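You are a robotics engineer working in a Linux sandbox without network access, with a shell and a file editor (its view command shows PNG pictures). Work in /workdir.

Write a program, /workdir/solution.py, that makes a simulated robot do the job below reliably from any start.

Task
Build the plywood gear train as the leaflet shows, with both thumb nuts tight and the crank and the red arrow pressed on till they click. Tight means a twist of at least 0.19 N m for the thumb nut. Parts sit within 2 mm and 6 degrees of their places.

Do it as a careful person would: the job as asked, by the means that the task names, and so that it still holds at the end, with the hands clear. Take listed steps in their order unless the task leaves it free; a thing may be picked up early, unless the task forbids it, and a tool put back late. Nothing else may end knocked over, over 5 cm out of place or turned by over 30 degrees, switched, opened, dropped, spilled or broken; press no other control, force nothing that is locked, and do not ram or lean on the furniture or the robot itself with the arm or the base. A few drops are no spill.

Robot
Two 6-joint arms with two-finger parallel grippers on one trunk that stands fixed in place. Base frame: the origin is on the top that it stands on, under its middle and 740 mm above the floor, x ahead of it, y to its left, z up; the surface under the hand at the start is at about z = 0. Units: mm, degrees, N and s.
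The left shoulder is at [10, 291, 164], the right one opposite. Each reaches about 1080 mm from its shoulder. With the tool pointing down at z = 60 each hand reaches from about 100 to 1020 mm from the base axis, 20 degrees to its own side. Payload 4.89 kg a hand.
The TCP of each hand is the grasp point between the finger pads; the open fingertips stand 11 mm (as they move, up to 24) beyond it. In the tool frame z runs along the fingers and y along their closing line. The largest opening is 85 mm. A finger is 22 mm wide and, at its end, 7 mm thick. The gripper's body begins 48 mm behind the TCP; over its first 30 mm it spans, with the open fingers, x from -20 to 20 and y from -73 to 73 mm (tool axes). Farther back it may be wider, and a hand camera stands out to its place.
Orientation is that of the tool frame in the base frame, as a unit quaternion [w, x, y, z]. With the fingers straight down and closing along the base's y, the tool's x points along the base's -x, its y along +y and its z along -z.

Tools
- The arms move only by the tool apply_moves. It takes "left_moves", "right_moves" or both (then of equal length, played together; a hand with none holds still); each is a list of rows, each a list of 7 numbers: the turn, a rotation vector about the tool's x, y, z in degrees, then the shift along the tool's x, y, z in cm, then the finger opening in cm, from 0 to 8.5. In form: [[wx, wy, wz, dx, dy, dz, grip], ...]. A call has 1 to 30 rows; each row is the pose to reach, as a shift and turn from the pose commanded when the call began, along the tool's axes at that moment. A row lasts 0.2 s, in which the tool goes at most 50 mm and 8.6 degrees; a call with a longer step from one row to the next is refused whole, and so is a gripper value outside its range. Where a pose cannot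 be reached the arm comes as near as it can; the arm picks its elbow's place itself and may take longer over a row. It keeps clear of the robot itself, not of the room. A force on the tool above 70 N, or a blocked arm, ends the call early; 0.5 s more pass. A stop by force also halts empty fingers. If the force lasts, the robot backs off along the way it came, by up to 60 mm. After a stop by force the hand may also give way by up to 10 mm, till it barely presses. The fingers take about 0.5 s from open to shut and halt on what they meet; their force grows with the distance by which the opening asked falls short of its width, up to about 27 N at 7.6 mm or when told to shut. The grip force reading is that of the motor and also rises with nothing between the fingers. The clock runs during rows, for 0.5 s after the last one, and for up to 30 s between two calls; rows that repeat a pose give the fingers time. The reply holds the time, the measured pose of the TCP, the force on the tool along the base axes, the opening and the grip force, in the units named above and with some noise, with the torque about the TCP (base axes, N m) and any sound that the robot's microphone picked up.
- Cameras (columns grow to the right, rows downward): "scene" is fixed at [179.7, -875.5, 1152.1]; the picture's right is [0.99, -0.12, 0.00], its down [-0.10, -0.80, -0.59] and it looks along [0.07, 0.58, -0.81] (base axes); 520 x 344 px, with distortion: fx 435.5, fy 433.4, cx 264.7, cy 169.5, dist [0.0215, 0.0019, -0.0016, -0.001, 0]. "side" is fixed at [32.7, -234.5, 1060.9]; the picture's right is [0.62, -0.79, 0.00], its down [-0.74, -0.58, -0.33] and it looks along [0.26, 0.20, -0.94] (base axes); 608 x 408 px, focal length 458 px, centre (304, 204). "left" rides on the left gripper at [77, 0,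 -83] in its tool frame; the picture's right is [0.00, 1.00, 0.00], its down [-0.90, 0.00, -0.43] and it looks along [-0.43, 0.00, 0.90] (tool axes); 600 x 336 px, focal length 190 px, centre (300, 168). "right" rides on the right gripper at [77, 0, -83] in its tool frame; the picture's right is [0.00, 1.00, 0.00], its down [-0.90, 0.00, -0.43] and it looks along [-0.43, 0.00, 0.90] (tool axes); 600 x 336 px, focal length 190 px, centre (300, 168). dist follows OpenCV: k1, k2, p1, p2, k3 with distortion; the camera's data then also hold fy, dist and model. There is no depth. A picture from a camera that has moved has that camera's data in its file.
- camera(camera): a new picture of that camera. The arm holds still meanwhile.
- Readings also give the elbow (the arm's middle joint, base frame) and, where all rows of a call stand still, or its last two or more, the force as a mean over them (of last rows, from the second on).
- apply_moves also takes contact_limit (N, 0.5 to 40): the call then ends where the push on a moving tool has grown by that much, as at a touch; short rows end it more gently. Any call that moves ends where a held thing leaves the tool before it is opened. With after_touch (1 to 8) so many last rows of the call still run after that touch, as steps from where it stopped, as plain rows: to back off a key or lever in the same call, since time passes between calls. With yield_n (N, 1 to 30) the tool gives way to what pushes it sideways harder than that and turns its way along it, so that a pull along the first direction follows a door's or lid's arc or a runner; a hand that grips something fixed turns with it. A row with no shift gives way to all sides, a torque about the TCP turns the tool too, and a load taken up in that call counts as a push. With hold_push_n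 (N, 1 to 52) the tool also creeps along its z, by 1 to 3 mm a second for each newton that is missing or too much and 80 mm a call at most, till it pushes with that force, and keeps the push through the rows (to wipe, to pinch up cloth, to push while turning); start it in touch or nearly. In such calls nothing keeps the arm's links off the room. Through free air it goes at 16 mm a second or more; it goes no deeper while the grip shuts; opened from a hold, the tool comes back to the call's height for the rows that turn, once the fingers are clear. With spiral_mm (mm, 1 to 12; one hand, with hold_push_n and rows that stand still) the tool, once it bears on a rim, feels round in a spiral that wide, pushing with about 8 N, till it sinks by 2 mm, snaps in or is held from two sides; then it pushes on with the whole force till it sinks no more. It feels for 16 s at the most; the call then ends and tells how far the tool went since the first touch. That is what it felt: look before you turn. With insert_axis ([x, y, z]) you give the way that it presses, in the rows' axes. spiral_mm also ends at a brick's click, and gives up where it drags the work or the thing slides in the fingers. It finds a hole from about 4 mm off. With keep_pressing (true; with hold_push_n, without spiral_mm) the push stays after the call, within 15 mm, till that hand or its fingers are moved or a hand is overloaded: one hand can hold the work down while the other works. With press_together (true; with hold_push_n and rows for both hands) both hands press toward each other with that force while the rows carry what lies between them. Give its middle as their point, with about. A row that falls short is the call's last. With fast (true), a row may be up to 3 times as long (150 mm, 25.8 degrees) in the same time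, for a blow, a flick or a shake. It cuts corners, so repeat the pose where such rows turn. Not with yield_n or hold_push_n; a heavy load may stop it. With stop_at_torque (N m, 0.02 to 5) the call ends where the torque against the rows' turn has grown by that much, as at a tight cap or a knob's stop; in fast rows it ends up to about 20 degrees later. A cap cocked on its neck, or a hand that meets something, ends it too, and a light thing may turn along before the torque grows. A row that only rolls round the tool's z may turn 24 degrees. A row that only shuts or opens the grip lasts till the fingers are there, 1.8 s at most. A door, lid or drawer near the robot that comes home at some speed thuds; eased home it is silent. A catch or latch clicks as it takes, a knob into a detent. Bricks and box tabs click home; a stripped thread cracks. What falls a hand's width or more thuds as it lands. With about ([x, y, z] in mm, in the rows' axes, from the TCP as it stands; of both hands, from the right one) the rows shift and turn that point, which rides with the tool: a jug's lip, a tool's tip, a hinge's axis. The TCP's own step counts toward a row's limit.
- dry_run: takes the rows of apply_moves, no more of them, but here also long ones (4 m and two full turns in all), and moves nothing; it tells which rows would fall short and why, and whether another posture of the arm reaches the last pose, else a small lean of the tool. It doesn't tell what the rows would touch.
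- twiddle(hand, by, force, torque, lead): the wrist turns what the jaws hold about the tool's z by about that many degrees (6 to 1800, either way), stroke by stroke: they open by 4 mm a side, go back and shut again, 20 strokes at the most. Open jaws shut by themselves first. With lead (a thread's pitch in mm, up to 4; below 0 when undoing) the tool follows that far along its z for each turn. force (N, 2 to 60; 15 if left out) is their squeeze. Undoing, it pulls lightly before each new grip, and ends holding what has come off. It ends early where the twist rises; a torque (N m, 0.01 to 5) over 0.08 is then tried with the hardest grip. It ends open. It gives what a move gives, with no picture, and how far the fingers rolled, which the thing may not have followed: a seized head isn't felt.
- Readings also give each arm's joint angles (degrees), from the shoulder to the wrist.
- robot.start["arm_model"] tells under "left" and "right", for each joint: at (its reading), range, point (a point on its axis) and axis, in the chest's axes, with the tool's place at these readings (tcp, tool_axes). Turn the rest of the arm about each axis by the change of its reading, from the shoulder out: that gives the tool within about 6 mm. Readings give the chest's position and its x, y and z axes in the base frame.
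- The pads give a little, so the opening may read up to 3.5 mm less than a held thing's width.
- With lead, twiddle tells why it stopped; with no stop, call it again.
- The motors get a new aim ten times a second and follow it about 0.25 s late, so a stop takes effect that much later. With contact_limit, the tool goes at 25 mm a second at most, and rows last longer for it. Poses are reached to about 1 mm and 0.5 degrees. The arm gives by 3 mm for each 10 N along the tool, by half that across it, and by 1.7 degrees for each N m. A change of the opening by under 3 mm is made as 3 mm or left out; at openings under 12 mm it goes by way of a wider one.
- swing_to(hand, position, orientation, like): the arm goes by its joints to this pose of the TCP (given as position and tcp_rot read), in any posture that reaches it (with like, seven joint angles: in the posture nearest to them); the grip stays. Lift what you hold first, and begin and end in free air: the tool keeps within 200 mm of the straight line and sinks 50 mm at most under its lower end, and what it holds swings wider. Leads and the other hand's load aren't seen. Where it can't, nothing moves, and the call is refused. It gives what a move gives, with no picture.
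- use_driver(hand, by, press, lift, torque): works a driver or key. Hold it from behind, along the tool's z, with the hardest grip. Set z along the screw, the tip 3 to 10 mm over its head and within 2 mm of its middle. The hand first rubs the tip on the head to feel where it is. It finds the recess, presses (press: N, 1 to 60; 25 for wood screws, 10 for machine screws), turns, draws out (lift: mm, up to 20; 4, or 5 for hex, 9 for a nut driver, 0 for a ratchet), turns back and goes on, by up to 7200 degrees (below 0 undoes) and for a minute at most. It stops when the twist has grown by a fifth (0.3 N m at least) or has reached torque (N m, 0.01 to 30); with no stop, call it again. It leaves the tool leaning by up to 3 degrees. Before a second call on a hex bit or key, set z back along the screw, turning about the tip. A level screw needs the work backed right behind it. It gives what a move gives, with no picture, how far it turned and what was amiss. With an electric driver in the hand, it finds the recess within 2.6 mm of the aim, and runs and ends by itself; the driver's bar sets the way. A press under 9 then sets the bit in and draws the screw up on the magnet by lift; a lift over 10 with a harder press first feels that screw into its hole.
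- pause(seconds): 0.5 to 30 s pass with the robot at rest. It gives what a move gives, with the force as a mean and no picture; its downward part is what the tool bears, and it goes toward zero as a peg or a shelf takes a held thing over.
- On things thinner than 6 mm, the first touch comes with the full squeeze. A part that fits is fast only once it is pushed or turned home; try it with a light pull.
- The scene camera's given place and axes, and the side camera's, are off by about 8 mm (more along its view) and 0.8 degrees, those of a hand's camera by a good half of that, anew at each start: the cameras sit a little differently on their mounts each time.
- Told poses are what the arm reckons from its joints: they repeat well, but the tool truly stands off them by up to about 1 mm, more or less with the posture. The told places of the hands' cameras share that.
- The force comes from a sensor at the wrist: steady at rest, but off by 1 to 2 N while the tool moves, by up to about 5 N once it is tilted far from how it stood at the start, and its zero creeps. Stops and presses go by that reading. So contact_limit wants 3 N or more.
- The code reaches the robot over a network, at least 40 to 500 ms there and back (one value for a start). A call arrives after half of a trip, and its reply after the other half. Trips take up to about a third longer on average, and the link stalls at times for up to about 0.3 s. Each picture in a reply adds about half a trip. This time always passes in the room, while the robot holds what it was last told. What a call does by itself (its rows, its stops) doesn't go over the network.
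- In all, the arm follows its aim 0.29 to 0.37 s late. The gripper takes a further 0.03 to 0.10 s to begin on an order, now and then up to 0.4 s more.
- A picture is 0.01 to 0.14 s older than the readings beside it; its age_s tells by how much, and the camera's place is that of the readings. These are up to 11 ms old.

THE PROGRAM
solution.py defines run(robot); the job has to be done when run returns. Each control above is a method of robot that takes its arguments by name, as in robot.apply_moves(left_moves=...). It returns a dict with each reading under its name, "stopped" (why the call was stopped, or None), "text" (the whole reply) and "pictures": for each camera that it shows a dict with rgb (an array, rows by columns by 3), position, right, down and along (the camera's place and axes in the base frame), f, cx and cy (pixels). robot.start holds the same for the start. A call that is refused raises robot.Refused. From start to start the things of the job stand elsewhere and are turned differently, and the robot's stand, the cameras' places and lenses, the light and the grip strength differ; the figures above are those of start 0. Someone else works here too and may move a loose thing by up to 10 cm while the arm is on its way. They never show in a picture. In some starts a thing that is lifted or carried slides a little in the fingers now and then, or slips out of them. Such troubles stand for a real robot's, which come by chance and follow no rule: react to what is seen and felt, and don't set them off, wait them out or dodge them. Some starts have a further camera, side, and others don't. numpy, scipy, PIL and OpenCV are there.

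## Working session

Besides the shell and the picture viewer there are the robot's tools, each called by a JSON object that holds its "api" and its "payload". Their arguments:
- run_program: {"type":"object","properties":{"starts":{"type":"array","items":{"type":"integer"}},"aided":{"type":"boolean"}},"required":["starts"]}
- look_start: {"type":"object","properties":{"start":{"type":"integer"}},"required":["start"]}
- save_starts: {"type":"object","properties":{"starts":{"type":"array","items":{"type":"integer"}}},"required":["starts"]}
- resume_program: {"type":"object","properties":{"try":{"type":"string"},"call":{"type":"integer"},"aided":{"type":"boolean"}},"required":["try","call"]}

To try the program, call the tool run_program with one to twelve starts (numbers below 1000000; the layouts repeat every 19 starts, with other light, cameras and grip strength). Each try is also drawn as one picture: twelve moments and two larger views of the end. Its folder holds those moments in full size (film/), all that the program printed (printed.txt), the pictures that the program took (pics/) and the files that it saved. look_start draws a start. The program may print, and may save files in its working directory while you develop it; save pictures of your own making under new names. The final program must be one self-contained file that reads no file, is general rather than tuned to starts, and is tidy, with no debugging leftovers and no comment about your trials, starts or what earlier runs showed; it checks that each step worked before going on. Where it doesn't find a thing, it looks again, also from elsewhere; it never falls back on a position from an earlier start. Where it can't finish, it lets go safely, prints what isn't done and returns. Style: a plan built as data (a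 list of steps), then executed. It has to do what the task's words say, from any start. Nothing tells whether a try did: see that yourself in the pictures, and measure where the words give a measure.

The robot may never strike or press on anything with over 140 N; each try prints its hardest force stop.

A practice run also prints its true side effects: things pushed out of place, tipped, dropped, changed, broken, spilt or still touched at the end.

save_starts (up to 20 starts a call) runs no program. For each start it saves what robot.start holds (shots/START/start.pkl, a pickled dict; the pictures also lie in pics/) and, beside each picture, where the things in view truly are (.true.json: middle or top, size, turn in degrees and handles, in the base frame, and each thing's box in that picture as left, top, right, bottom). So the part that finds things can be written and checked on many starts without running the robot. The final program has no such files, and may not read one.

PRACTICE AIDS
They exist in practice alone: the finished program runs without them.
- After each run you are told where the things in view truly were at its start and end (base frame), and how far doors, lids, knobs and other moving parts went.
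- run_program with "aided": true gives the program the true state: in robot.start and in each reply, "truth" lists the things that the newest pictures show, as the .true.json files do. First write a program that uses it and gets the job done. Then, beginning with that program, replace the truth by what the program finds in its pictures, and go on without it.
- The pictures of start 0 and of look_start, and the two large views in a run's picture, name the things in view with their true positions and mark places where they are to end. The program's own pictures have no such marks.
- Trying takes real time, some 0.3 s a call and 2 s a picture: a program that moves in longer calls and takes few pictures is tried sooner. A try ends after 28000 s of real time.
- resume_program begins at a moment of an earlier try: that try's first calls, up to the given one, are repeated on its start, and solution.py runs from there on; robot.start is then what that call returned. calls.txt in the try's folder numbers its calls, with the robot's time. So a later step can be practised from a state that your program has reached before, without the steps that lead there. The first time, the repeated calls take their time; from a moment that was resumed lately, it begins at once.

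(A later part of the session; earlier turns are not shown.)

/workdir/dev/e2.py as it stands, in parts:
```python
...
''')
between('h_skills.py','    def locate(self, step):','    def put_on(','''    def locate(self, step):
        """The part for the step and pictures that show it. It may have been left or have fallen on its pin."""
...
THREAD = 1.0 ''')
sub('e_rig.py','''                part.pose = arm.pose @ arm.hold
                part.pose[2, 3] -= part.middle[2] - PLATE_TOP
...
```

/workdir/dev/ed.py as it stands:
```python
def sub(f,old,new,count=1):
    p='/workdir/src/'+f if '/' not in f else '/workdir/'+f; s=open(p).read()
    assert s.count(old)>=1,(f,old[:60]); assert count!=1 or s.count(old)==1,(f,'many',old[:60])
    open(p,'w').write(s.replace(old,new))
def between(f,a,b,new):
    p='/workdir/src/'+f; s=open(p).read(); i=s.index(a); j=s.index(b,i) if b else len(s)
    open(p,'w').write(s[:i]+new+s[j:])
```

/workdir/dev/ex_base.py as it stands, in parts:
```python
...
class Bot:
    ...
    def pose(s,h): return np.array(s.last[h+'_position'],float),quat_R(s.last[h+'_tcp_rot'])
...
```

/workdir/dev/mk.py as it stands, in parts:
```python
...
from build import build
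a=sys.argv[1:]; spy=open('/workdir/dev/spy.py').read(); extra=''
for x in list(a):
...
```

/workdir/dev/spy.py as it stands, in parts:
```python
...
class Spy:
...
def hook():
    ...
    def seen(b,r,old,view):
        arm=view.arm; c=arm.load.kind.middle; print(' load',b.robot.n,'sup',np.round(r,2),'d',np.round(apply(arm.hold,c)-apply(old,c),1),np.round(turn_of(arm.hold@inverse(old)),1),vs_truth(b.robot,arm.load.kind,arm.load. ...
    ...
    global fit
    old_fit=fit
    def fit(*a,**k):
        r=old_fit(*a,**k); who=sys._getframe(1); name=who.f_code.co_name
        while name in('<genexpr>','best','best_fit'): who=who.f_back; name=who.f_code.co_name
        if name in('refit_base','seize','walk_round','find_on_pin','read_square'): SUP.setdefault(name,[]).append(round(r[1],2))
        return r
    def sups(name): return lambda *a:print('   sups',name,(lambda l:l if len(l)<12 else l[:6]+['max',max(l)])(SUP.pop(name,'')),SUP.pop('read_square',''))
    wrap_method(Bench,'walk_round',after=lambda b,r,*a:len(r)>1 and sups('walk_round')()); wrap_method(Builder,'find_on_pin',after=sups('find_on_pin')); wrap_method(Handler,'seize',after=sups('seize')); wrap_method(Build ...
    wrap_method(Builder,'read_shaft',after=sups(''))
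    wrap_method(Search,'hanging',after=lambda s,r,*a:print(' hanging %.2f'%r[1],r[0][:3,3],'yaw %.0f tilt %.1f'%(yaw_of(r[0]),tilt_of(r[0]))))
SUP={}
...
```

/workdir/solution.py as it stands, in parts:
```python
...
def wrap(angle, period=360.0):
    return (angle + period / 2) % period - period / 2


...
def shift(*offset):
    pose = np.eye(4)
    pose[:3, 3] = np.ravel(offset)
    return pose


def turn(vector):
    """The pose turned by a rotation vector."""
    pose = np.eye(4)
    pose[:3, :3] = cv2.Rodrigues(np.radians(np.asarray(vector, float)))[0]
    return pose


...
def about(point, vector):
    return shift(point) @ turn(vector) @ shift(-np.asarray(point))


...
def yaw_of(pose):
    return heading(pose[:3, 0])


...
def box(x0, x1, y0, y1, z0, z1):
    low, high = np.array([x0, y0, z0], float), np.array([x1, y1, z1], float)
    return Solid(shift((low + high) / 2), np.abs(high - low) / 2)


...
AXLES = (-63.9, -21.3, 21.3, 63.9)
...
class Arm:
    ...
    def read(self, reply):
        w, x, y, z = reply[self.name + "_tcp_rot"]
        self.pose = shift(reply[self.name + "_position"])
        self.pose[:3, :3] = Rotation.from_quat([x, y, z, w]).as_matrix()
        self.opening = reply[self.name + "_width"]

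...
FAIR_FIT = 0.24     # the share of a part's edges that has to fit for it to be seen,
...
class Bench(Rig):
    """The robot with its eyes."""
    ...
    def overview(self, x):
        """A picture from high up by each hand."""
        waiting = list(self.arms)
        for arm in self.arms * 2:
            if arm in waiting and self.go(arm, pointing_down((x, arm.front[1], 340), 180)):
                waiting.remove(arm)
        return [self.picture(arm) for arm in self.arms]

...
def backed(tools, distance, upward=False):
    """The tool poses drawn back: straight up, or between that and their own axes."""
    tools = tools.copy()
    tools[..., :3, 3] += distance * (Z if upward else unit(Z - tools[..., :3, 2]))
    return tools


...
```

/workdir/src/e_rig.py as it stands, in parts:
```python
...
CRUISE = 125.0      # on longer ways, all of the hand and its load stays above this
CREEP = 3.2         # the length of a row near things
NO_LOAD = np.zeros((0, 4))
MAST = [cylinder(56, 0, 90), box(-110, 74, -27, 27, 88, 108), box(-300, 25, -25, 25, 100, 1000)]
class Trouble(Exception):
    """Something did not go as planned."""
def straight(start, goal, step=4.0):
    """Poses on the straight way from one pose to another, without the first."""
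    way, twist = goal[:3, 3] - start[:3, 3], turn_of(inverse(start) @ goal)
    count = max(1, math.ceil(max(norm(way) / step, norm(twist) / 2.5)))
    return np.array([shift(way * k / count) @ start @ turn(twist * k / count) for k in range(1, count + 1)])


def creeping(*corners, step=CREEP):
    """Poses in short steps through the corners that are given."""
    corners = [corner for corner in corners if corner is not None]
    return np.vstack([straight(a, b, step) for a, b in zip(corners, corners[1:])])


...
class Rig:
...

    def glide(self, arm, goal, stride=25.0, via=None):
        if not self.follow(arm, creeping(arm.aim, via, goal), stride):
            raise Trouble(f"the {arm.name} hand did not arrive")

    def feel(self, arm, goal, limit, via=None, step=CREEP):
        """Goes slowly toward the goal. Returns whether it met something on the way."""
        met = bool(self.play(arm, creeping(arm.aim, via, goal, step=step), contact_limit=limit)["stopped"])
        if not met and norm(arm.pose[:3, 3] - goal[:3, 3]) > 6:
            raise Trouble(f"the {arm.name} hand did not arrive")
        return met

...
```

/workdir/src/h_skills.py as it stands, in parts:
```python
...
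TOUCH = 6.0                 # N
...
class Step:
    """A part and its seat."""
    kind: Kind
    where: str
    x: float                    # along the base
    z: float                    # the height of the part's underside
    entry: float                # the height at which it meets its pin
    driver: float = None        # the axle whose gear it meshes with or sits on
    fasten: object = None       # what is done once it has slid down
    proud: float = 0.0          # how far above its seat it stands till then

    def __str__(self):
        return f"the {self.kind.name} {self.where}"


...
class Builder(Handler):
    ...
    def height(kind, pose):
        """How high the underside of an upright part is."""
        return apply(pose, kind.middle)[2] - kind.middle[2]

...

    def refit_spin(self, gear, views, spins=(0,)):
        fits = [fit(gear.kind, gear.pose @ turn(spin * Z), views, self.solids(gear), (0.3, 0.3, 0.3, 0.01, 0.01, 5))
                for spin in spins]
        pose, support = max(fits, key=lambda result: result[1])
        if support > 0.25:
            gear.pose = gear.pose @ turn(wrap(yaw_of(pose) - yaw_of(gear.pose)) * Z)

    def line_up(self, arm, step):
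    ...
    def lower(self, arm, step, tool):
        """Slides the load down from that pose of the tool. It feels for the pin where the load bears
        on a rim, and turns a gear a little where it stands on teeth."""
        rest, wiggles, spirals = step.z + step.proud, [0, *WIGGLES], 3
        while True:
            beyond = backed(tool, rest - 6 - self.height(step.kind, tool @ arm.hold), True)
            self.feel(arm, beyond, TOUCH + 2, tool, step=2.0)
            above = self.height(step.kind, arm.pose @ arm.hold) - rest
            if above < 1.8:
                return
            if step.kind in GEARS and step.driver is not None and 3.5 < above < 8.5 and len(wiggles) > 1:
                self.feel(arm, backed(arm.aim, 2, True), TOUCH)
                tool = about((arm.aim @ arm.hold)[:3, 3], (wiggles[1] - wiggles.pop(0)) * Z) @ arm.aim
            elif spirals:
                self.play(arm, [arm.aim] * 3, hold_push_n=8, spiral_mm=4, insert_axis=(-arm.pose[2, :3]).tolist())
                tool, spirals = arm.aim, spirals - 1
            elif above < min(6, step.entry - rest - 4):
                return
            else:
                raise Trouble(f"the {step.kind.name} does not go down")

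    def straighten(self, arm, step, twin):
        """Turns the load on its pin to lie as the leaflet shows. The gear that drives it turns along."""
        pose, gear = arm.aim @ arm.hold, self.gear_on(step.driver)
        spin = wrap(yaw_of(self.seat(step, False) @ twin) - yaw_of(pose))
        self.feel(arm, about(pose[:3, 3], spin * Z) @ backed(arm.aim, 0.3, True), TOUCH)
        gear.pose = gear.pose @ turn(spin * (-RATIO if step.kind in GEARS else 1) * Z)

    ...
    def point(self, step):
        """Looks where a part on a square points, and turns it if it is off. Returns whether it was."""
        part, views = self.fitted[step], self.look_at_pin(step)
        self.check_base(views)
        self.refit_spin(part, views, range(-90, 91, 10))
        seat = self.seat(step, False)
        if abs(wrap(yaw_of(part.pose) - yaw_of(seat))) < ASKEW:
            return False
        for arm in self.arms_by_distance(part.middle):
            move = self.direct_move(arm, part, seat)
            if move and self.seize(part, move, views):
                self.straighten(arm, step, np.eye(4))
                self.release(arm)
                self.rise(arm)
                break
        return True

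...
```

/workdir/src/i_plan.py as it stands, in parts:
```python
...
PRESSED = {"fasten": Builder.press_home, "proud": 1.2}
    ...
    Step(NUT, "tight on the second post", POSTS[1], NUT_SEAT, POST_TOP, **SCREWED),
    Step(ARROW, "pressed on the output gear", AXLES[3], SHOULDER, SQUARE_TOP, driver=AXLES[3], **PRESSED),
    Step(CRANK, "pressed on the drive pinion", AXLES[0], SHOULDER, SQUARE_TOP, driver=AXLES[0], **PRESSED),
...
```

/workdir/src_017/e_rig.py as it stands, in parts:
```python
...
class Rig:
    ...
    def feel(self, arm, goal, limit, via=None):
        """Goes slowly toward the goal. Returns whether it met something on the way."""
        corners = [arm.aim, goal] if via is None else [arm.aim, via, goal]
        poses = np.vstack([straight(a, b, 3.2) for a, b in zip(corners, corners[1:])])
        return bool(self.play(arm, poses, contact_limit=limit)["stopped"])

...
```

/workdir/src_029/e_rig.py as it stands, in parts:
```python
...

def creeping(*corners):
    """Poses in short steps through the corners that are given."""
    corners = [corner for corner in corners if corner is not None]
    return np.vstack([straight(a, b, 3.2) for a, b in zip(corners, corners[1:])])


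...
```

View /workdir/runs/035_start230/film.png

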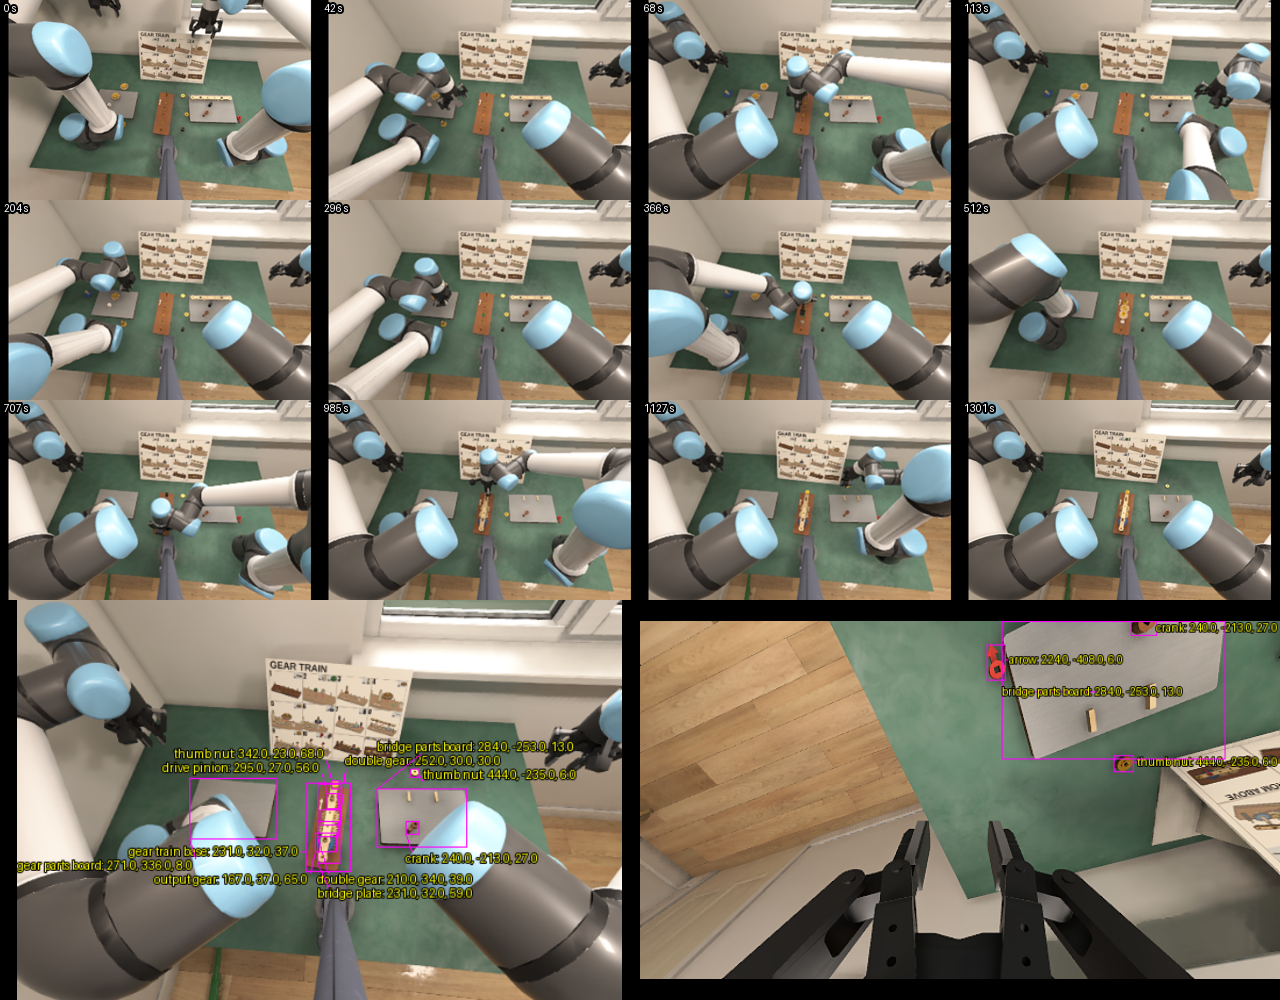

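```bash
cd /workdir && grep -H " found leaflet" runs/*/log.txt | sed 's,runs/,,; s,/log.txt: found leaflet,,' | python3 -c "
import sys,re
n=0
for l in sys.stdin:
    m=re.search(r'err\[([^\]]*)\]',l); n+=1
    if not m: print('no truth',l.strip()); continue
    e=[float(x) for x in m.group(1).split()]
    if max(map(abs,e[:2]))>9: print(l.strip())
print(n)"; grep -h "^wall" runs/03*/log.txt | awk '{print $2}' | tr '\n' ' '; echo; find runs -name "*.pkl" -size +1M | head -40; find runs -name "*.png" | grep -v film.png | wc -l; cat src/d_vision.py
```

```text
012_start21 c[555.26  -9.47 131.32] yaw -91.5 tilt 0.0 ~err[ -7.7 -10.5  -1.7] yaw -91 tilt 0
012_start37 c[615.67 -27.89 131.24] yaw -88.9 tilt 0.1 ~err[ 1.7 11.1 -1.8] yaw -90 tilt 0
017_start74 c[598.8  -30.87 131.45] yaw -96.2 tilt 0.0 ~err[  3.8 -10.9  -1.6] yaw -96 tilt 0
018_start75 c[622.   -29.7  131.39] yaw -90.1 tilt 0.0 ~err[ 8.   9.3 -1.6] yaw -90 tilt 0
019_start76 c[825.05 275.3  131.36] yaw -91.2 tilt 0.0 ~err[249.1 346.3  -1.6] yaw -88 tilt 0
019_start93 c[583.64 -21.11 131.36] yaw -95.1 tilt 0.0 ~err[-11.4  -1.1  -1.6] yaw -96 tilt 0
027_start106 c[ 759.74 -262.78  131.36] yaw -89.8 tilt 0.0 ~err[ 236.7 -348.8   -1.6] yaw -90 tilt 0
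028_start132 c[627.28 -37.8  131.36] yaw -89.6 tilt 0.0 ~err[13.3  1.2 -1.6] yaw -90 tilt 0
030_start132 c[627.56 -37.62 131.36] yaw -89.6 tilt 0.0 ~err[13.6  1.4 -1.6] yaw -90 tilt 0
031_start201 c[ 767.62 -265.36  131.36] yaw -90.2 tilt 0.0 ~err[ 244.6 -351.4   -1.6] yaw -90 tilt 0
031_start204 c[613.14 -86.54 131.36] yaw -90.3 tilt 0.0 ~err[12.1  7.5 -1.6] yaw -91 tilt 0
031_start211 c[559.11 -12.99 131.36] yaw -91.6 tilt 0.0 ~err[ -3.9 -14.   -1.6] yaw -91 tilt 0
034_start212 c[597.83  33.24 131.36] yaw -88.9 tilt 0.0 ~err[ 2.8  9.2 -1.6] yaw -89 tilt 0
035_start230 c[762.37 407.52 131.36] yaw -89.7 tilt 0.0 ~err[199.4 406.5  -1.6] yaw -91 tilt 0
035_start234 c[ 614.42 -109.83  131.36] yaw -90.5 tilt 0.0 ~err[-3.6 -9.8 -1.6] yaw -90 tilt 0
98
698.0 690.0 586.0 698.0 794.0 590.0 742.0 702.0 698.0 690.0 598.0 742.0 594.0 802.0 686.0 646.0 598.0 590.0 690.0 698.0 698.0 798.0 778.0 602.0 638.0 598.0 694.0 694.0 686.0 602.0 758.0 602.0 778.0 702.0 638.0 606.0 590.0 690.0 682.0 702.0 814.0 582.0 686.0 800.0 
runs/008_start34/shots.pkl
runs/007_start27/shots.pkl
runs/031_start205/spy.pkl
runs/035_start224/spy.pkl
runs/030_start104/spy.pkl
runs/007_start25/shots.pkl
runs/007_start22/shots.pkl
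runs/018_start73/spy.pkl
runs/007_start26/shots.pkl
runs/008_start26/shots.pkl
runs/028_start107/spy.pkl
runs/008_start19/shots.pkl
runs/031_start207/spy.pkl
runs/006_start5/shots.pkl
runs/030_start124/spy.pkl
runs/007_start23/shots.pkl
runs/028_start124/spy.pkl
runs/019_start90/spy.pkl
runs/008_start28/shots.pkl
runs/003_start0/shots.pkl
runs/028_start108/spy.pkl
runs/006_start7/shots.pkl
runs/030_start145/spy.pkl
runs/006_start0/shots.pkl
runs/008_start31/shots.pkl
runs/008_start25/shots.pkl
runs/018_start64/spy.pkl
runs/007_start19/shots.pkl
runs/035_start233/spy.pkl
runs/019_start83/spy.pkl
runs/008_start24/shots.pkl
runs/007_start20/shots.pkl
runs/006_start4/shots.pkl
runs/030_start132/spy.pkl
runs/017_start72/spy.pkl
runs/008_start30/shots.pkl
runs/007_start24/shots.pkl
runs/030_start149/spy.pkl
runs/004_start0/shots.pkl
runs/028_start130/spy.pkl
1


# ----------------------------------------------------------------------------
# Seeing: shapes are laid over the hand cameras' pictures and moved till they fit.
# ----------------------------------------------------------------------------

GAMMA = 2.0                             # edges lie truest in linear light
FLAT = (30, 30, 0.02, 0.02, 0.02, 20)   # how far a fit may move a pose: x, y, z and the three turns
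LYING = (30, 30, 1, 20, 20, 20)
FREE = (30, 30, 10, 20, 20, 20)


def ramp(value, low, high):
    return np.clip((value - low) / (high - low), 0, 1)


def sample(image, pixels, mode=cv2.INTER_LINEAR):
    return cv2.remap(image, pixels.astype("f4"), None, mode, borderMode=cv2.BORDER_CONSTANT)


class View:
    """A picture from a hand's camera, with the parts of the robot that may be in it."""

    def __init__(self, picture, arm, other):
        told = frame(picture["right"], picture["down"], picture["along"], picture["position"])
        self.arm = arm
        self.tool = told @ inverse(CAMERA_MOUNT)
        self.tool[:3, 3] = arm.pose[:3, 3]
        self.fingers = [solid.moved(self.tool) for solid in finger_solids(arm.opening)]
        self.links = np.vstack([arm.balls()[0, :24], other.balls()[0]])
        self.rgb = np.asarray(picture["rgb"])
        self.size = np.array(self.rgb.shape[1::-1])
        self.f, self.centre = picture["f"], np.array([picture["cx"], picture["cy"]]) - 0.5

    @property
    def camera(self):
        return self.tool @ self.arm.mount

    def pixels(self, local):
        """Where points, given in the camera's frame, fall in the picture."""
        return local[..., :2] / np.maximum(local[..., 2:], 1e-3) * self.f + self.centre

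    def project(self, points):
        return self.pixels(apply(inverse(self.camera), points))

    def ground(self, pixels, z):
        """Where the rays through the pixels reach that height."""
        camera = self.camera
        rays = np.concatenate([(pixels - self.centre) / self.f, np.ones(pixels.shape[:-1] + (1,))], -1)
        rays = rays @ camera[:3, :3].T
        return camera[:3, 3] + rays * ((z - camera[2, 3]) / np.minimum(rays[..., 2], -1e-3))[..., None]

    def sees(self, points, solids=(), grow=1.5):
        """Which points are in the picture and hidden neither by the robot nor by the solids."""
        eye, pixels = self.camera[:3, 3], self.project(points)
        seen = ((pixels > 1) & (pixels < self.size - 2)).all(1)
        rays, toward_links = points - eye, self.links[:, :3] - eye
        along = np.clip(unit(rays) @ toward_links.T, 0, np.linalg.norm(rays, axis=1)[:, None])
        closest = (toward_links ** 2).sum(1) - 2 * along * (unit(rays) @ toward_links.T) + along ** 2
        seen &= (closest > self.links[:, 3] ** 2).all(1)
        for solid in self.fingers:
            seen &= ~solid.hides(eye, points, 1.5)
        for solid in solids:
            seen &= ~solid.hides(eye, points, grow)
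        return seen

    @functools.lru_cache(maxsize=4)
    def colours(self):
        """Each pixel's brightness, and its logs of red and of blue over green."""
        smooth = cv2.GaussianBlur(self.rgb.astype("f4"), (0, 0), 0.6)
        logs = np.log(smooth + 6)
        return smooth.mean(2), logs[..., ::2] - logs[..., 1:2]

    @functools.lru_cache(maxsize=10)
    def gradients(self):
        """The slopes of each colour along the rows and the columns, and the slope of a faint edge."""
        linear = cv2.GaussianBlur((self.rgb.astype("f4") + 8) ** GAMMA, (0, 0), 0.6)
        level = cv2.blur(linear, (9, 9)) ** (1 / GAMMA)
        faint = (2.3 + 0.09 * level.mean(2, keepdims=True)) * GAMMA * level ** (GAMMA - 1)
        return [image.round().astype("i2") for image in (cv2.Scharr(linear, -1, 1, 0) / 32,
                                                         cv2.Scharr(linear, -1, 0, 1) / 32, faint)]

    def paint(self, colour):
        """How well each pixel agrees with the colour, from 0 to 1."""
        light, chroma = self.colours()
        pale, deep, spread = map(np.float32, PAINTS[colour])
        off = chroma - np.float32(self.arm.cast) - pale
        off -= np.clip(off @ (deep - pale) / norm(deep - pale) ** 2, 0, 1)[..., None] * (deep - pale)
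        agreement = 1 / (1 + ((off ** 2).sum(2) / spread ** 2) ** 2)
        if colour in ("white", "grey", "wood", "brass", "yellow"):
            agreement = np.maximum(agreement, ramp(light, 215, 238) * (0.9 if colour in ("white", "wood") else 0.6))
        if colour in ("white", "black"):
            window = 1 + 2 * round(32 * self.f / max(self.camera[2, 3], 130))
            contrast = light / (cv2.medianBlur(light.astype("u1"), window) + 1.0)
            among_colours = ramp(cv2.blur(agreement, (window, window)), 0.6, 0.4)
            dark = np.maximum(ramp(contrast, 0.9, 0.65), among_colours * ramp(contrast, 1.6, 1.25))
            agreement *= ramp(contrast, 0.95, 1.2) if colour == "white" else dark
        return agreement.astype("f4")

    @functools.lru_cache(maxsize=6)
    def edge_maps(self):
        """For eight directions, stacked: how clear an edge of that direction is near each pixel."""
        *slopes, faint = self.gradients()
        gx, gy = (slope / faint.astype("f4") for slope in slopes)
        xx, xy, yy = (gx * gx).sum(2), (gx * gy).sum(2), (gy * gy).sum(2)
        maps = []
        for c, s, _ in (np.float32(toward(22.5 * k)) for k in range(8)):
            across = np.maximum(xx * s * s - 2 * xy * c * s + yy * c * c, 0)
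            clarity = across / (across + 1) * (across / (xx + yy + 1e-6)) ** 3
            maps.append(np.maximum(clarity, 1.2 * cv2.GaussianBlur(clarity, (0, 0), 2)).astype("f2"))
        return np.array(maps)

    def open_pixels(self, solids):
        """Where in the picture the table is hidden neither by the robot nor by the solids."""
        pixels = np.dstack(np.meshgrid(*(np.arange(1.5, size, 4) for size in self.size)))
        seen = self.sees(self.ground(pixels, 0).reshape(-1, 3), solids).reshape(pixels.shape[:2])
        return cv2.resize(seen.astype("f4"), tuple(self.size))

    def nearest_edges(self, pixels, normals, width):
        """How far along each normal the picture's nearest matching edge lies, and how clear it is."""
        steps = np.arange(-round(5 * width + 2), round(5 * width + 2) + 1) / 2
        lines = pixels[:, None] + steps[:, None] * normals[:, None]
        *slopes, faint = self.gradients()
        faint = sample(faint, pixels[:, None]) + 1e-3
        gx, gy = (sample(slope, lines, cv2.INTER_CUBIC) / faint for slope in slopes)
        across = ((gx * normals[:, :1, None] + gy * normals[:, 1:, None]) ** 2).sum(2)
        strength = np.sqrt(across)
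        peaks = (strength[:, 1:-1] >= strength[:, :-2]) & (strength[:, 1:-1] >= strength[:, 2:])
        clarity = strength / (strength + 1) * (across / ((gx ** 2 + gy ** 2).sum(2) + 1e-6)) ** 2
        clarity = clarity[:, 1:-1] * peaks
        best, rows = (clarity * np.exp(-0.5 * (steps[1:-1] / width) ** 2)).argmax(1), np.arange(len(pixels))
        a, b, c = (strength[rows, best + k] for k in range(3))
        finer = 0.25 * (a - c) / np.minimum(a - 2 * b + c, -1e-6) * peaks[rows, best]
        return steps[best + 1] + finer, clarity[rows, best]

    def compare(self, kind, pose, solids, width):
        """The kind's seen edge points, how their places in the picture change as they move, their
        offsets from the picture's edges, and the trust in these."""
        camera = self.camera
        eye = apply(inverse(pose), camera[:3, 3])
        points, along, lengths = (column[0] for column in kind.shape.outline(eye[None]))
        seen = lengths > 0
        for solid in kind.shape.solids:
            seen &= ~solid.hides(eye, points, -0.7)
        points, along = apply(pose, points[seen]), along[seen] @ pose[:3, :3].T
        seen = self.sees(points, solids)
        if not seen.any():
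            return np.zeros((0, 3)), np.zeros((0, 3)), np.zeros(0), np.zeros(0)
        points, along = points[seen], along[seen]
        local = apply(inverse(camera), points)
        pixels = self.pixels(local)
        normals = unit(self.project(points + 0.1 * along) - pixels)[:, ::-1] * (1, -1)
        offsets, clarity = self.nearest_edges(pixels, normals, width)
        pulls = np.column_stack([normals, -(normals * local[:, :2]).sum(1) / local[:, 2]]) * self.f / local[:, 2:]
        return points, pulls @ camera[:3, :3].T, offsets, clarity / (1 + (offsets / (0.6 * width)) ** 2)


def leverage(axes, points, pulls):
    """How shifts along and turns about the axes move the points in the picture."""
    points, pulls = apply(inverse(axes), points), pulls @ axes[:3, :3]
    return np.hstack([pulls, np.radians(np.cross(points, pulls))])


def near(solids, place, reach):
    return [solid for solid in solids if solid.distance(place) < reach]


def fit(kind, start, views, solids=(), spread=FREE, widths=(3, 2, 1.5, 1, 1), axes=None):
    """Moves a pose till the kind's edges lie on the pictures'. Returns it with the share that do."""
    middle = apply(start, kind.middle)
    axes = shift(middle) if axes is None else axes
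    solids = near(solids, middle, kind.radius + 90)
    stiffness = np.diag(1 / np.square(spread))
    change, pose = np.zeros(6), start
    for width in widths:
        points, pulls, offsets, trust = map(np.concatenate, zip(*(view.compare(kind, pose, solids, width)
                                                                  for view in views)))
        if len(trust) < 10:
            return start, 0.0
        rows = leverage(shift(axes[:3, :3] @ change[:3]) @ axes, points, pulls)
        change += np.linalg.solve(rows.T * trust @ rows + stiffness, rows.T @ (trust * offsets) - stiffness @ change)
        pose = axes @ nudge(change) @ inverse(axes) @ start
    return rigid(pose), float(trust.mean())


def calibrate(arms, pose, close, far):
    """Fits the base's pose together with the way that each camera sits on its mount: first to the
    close pictures, then to the far ones too. Returns the pose and how well the poorer camera agrees."""
    stiffness = np.diag(1 / np.square([30, 30, 20] + [4, 4, 6, 0.5, 0.5, 0.3] * 2))
    change, start = np.zeros(15), pose
    stages = [(close, width) for width in (10, 10, 8, 8, 6, 5, 4, 3, 2, 1.5)]
    for views, width in stages + [(close + far, width) for width in (3, 2, 2, 1.5, 1, 1)]:
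        normal, right_side, support = stiffness.copy(), -stiffness @ change, {arm: [0] for arm in arms}
        for view in views:
            points, pulls, offsets, trust = view.compare(BASE, pose, (), width)
            rows = np.hstack([leverage(shift(pose[:3, 3]), points, pulls)[:, [0, 1, 5]],
                              *(-leverage(view.camera, points, pulls) * (view.arm is arm) for arm in arms)])
            normal += rows.T * trust @ rows / width ** 2
            right_side += rows.T @ (trust * offsets) / width ** 2
            support[view.arm].extend(trust)
        change += np.linalg.solve(normal, right_side)
        pose = shift(*change[:2], 0) @ start @ turn(change[2] * Z)
        for arm, six in zip(arms, change[3:].reshape(2, 6)):
            arm.mount = CAMERA_MOUNT @ nudge(six)
    return pose, min(np.mean(trust) for trust in support.values())


def colour_cast(view):
    """How far the camera's colours are off, judged by the mat."""
    table = np.array([(x, y, 0) for x in range(130, 480, 10) for y in range(-450, 550, 10)], float)
    chroma = sample(view.colours()[1], view.project(table[view.sees(table)])[None])[0]
    green = np.array([-0.22, -0.18])
    for spread in (0.25, 0.15, 0.1, 0.1):
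        green = np.median(chroma[np.linalg.norm(chroma - green, axis=1) < spread], axis=0)
    return green - (-0.28, -0.125)


def left_edge(views):
    """Where the green mat ends on the left, at the wall."""
    ys = np.arange(450.0, 1000.0, 4)
    edges = []
    for view, x in itertools.product(views, range(150, 500, 50)):
        points = np.column_stack([np.full(len(ys), x), ys, 0 * ys])
        green, seen = -sample(view.colours()[1], view.project(points)[None])[0, :, 0], view.sees(points)
        step = np.r_[-np.ones(6), np.ones(6)]
        drop = np.convolve(green, step, "same") * (np.convolve(seen, np.abs(step), "same") == len(step))
        if drop.max() > 0.6:
            edges.append(ys[drop.argmax()])
    return float(np.median(edges)) if len(edges) > 2 else None
```

```bash
cd /workdir && cat > /tmp/e4.py <<'E'
exec(open('/workdir/dev/ed.py').read())
sub('e_rig.py','''def creeping(*corners, step=CREEP):''','''def creeping(*corners):''')
sub('e_rig.py','straight(a, b, step)','straight(a, b, 3.2)')
sub('e_rig.py','''CREEP = 3.2         # the length of a row near things
''','')
sub('e_rig.py','''via=None, step=CREEP):''','''via=None):''')
sub('e_rig.py','creeping(arm.aim, via, goal, step=step)','creeping(arm.aim, via, goal)')
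sub('h_skills.py','''            beyond = backed(tool, rest - 6 - self.height(step.kind, tool @ arm.hold), True)
            self.feel(arm, beyond, TOUCH + 2, tool, step=2.0)
''','''            way = max(0, self.height(step.kind, tool @ arm.hold) - rest + 1)
            self.feel(arm, backed(tool, -way, True), TOUCH + 2, tool)
''')
sub('h_skills.py','''    proud: float = 0.0          # how far above its seat it stands till then
''','''    proud: float = 0.0          # how far above its seat it stands till then
    rocking: tuple = ()         # turns to both sides, which leave the drive pinion in the middle of the train's play
''')
sub('h_skills.py','''        self.feel(arm, about(pose[:3, 3], spin * Z) @ backed(arm.aim, 0.3, True), TOUCH)
''','''        start = backed(arm.aim, 0.3, True)
        for beyond in (*step.rocking, 0):
            self.feel(arm, about(pose[:3, 3], (spin + beyond) * Z) @ start, TOUCH)
''')
sub('h_skills.py','''        if support > 0.25:
            gear.pose = gear.pose @ turn(wrap(yaw_of(pose) - yaw_of(gear.pose)) * Z)
''','''        if support > FAIR_FIT:
            gear.pose = gear.pose @ turn(wrap(yaw_of(pose) - yaw_of(gear.pose)) * Z)
        return support > FAIR_FIT
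''')
sub('h_skills.py','''    def refit_spin(self, gear, views, spins=(0,)):
''','''    def refit_spin(self, gear, views, spins=(0,)):
        """Fits how a part on its axle is turned, starting from each of the spins. Returns whether it is seen."""
''')
sub('h_skills.py','''        self.refit_spin(part, views, range(-90, 91, 10))
        seat = self.seat(step, False)
''','''        part.pose = seat = self.seat(step, False)
        if not self.refit_spin(part, views, range(-180, 180, 10)):
            raise Trouble(f"the {step.kind.name} is not to be seen on its square")
''')
sub('i_plan.py','''driver=AXLES[3], **PRESSED),''','''driver=AXLES[3], **PRESSED,
         rocking=(6.5, -6.5)),''')
sub('dev/spy.py',"""if name in('refit_base','seize','walk_round','find_on_pin','read_square')""","""if name in('<listcomp>',): name=who.f_back.f_code.co_name
        if name=='refit_spin' and who.f_back.f_code.co_name=='point': SUP['point']=max(SUP.get('point',0),round(r[1],2))
        if name in('refit_base','seize','walk_round','find_on_pin','read_square')""")
sub('dev/spy.py',"""print(' point',b.robot.n,r,""","""print(' point',b.robot.n,r,SUP.pop('point',''),""")
E
python /tmp/e4.py; cat dev/mk.py; cat > dev/x_over.py <<'E'
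def only_overviews(self):
    for arm in self.arms:
        self.glide(arm, shift(0, 0, max(0, 340 - arm.pose[2, 3])) @ arm.pose, 44)
    self.walls = [box(400, 800, -900, 900, 0, 280)]
    for x in (330, 400, 260): self.overview(x)
    raise RuntimeError('enough')
Bench.survey=only_overviews
E
python dev/mk.py dev/x_over.py; tail -12 solution.py
```

```text
# mk.py [run_dir step] [stop=N] [extra.py]: builds a dev solution with the spy
import sys,pickle,base64,zlib
sys.path.insert(0,'/workdir/dev')
from build import build
a=sys.argv[1:]; spy=open('/workdir/dev/spy.py').read(); extra=''
for x in list(a):
    if x.startswith('stop='): spy=spy.replace('#STOP#','STOP='+x[5:]); a.remove(x)
    if x.endswith('.py'): extra+=open(x).read(); a.remove(x)
if a:
    st=pickle.load(open('/workdir/runs/%s/spy.pkl'%a[0],'rb'))['states'][int(a[1])]
    spy=spy.replace('#RESUME#','RESUME=pickle.loads(zlib.decompress(base64.b64decode(%r)))'%base64.b64encode(zlib.compress(pickle.dumps(st))))
    print('resume',a[0],'call',st['call'])
open('/workdir/solution.py','w').write(build()+'\n'+extra+'\n'+spy)
    if RESUME: spy.n=RESUME['call']
    import signal
    def late(*a): raise RuntimeError('too much processor time')
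    try: signal.signal(signal.SIGVTALRM,late); signal.setitimer(signal.ITIMER_VIRTUAL,1200)
    except Exception as e: print('no timer',e)
    try: _run(spy)
    except Exception as e: traceback.print_exc(file=sys.stdout); print('EXC',repr(e),file=out)
    finally:
        print('END clock',spy.clock,'cpu %.0f'%(time.process_time()-t0),'MB',__import__('resource').getrusage(0).ru_maxrss//1000); sys.stdout.flush()
        pickle.dump(dict(views=spy.views,states=spy.states),open('spy.pkl','wb'))
        lines=[l.strip() for l in open('log.txt')]
        print([l[4:12] for l in lines if l.startswith('=== step')][-1:],[l[8:70] for l in lines if l.startswith('TROUBLE')][:9],[l[:60] for l in lines if l.startswith(('END','Stopped','The gear'))],file=out)
```

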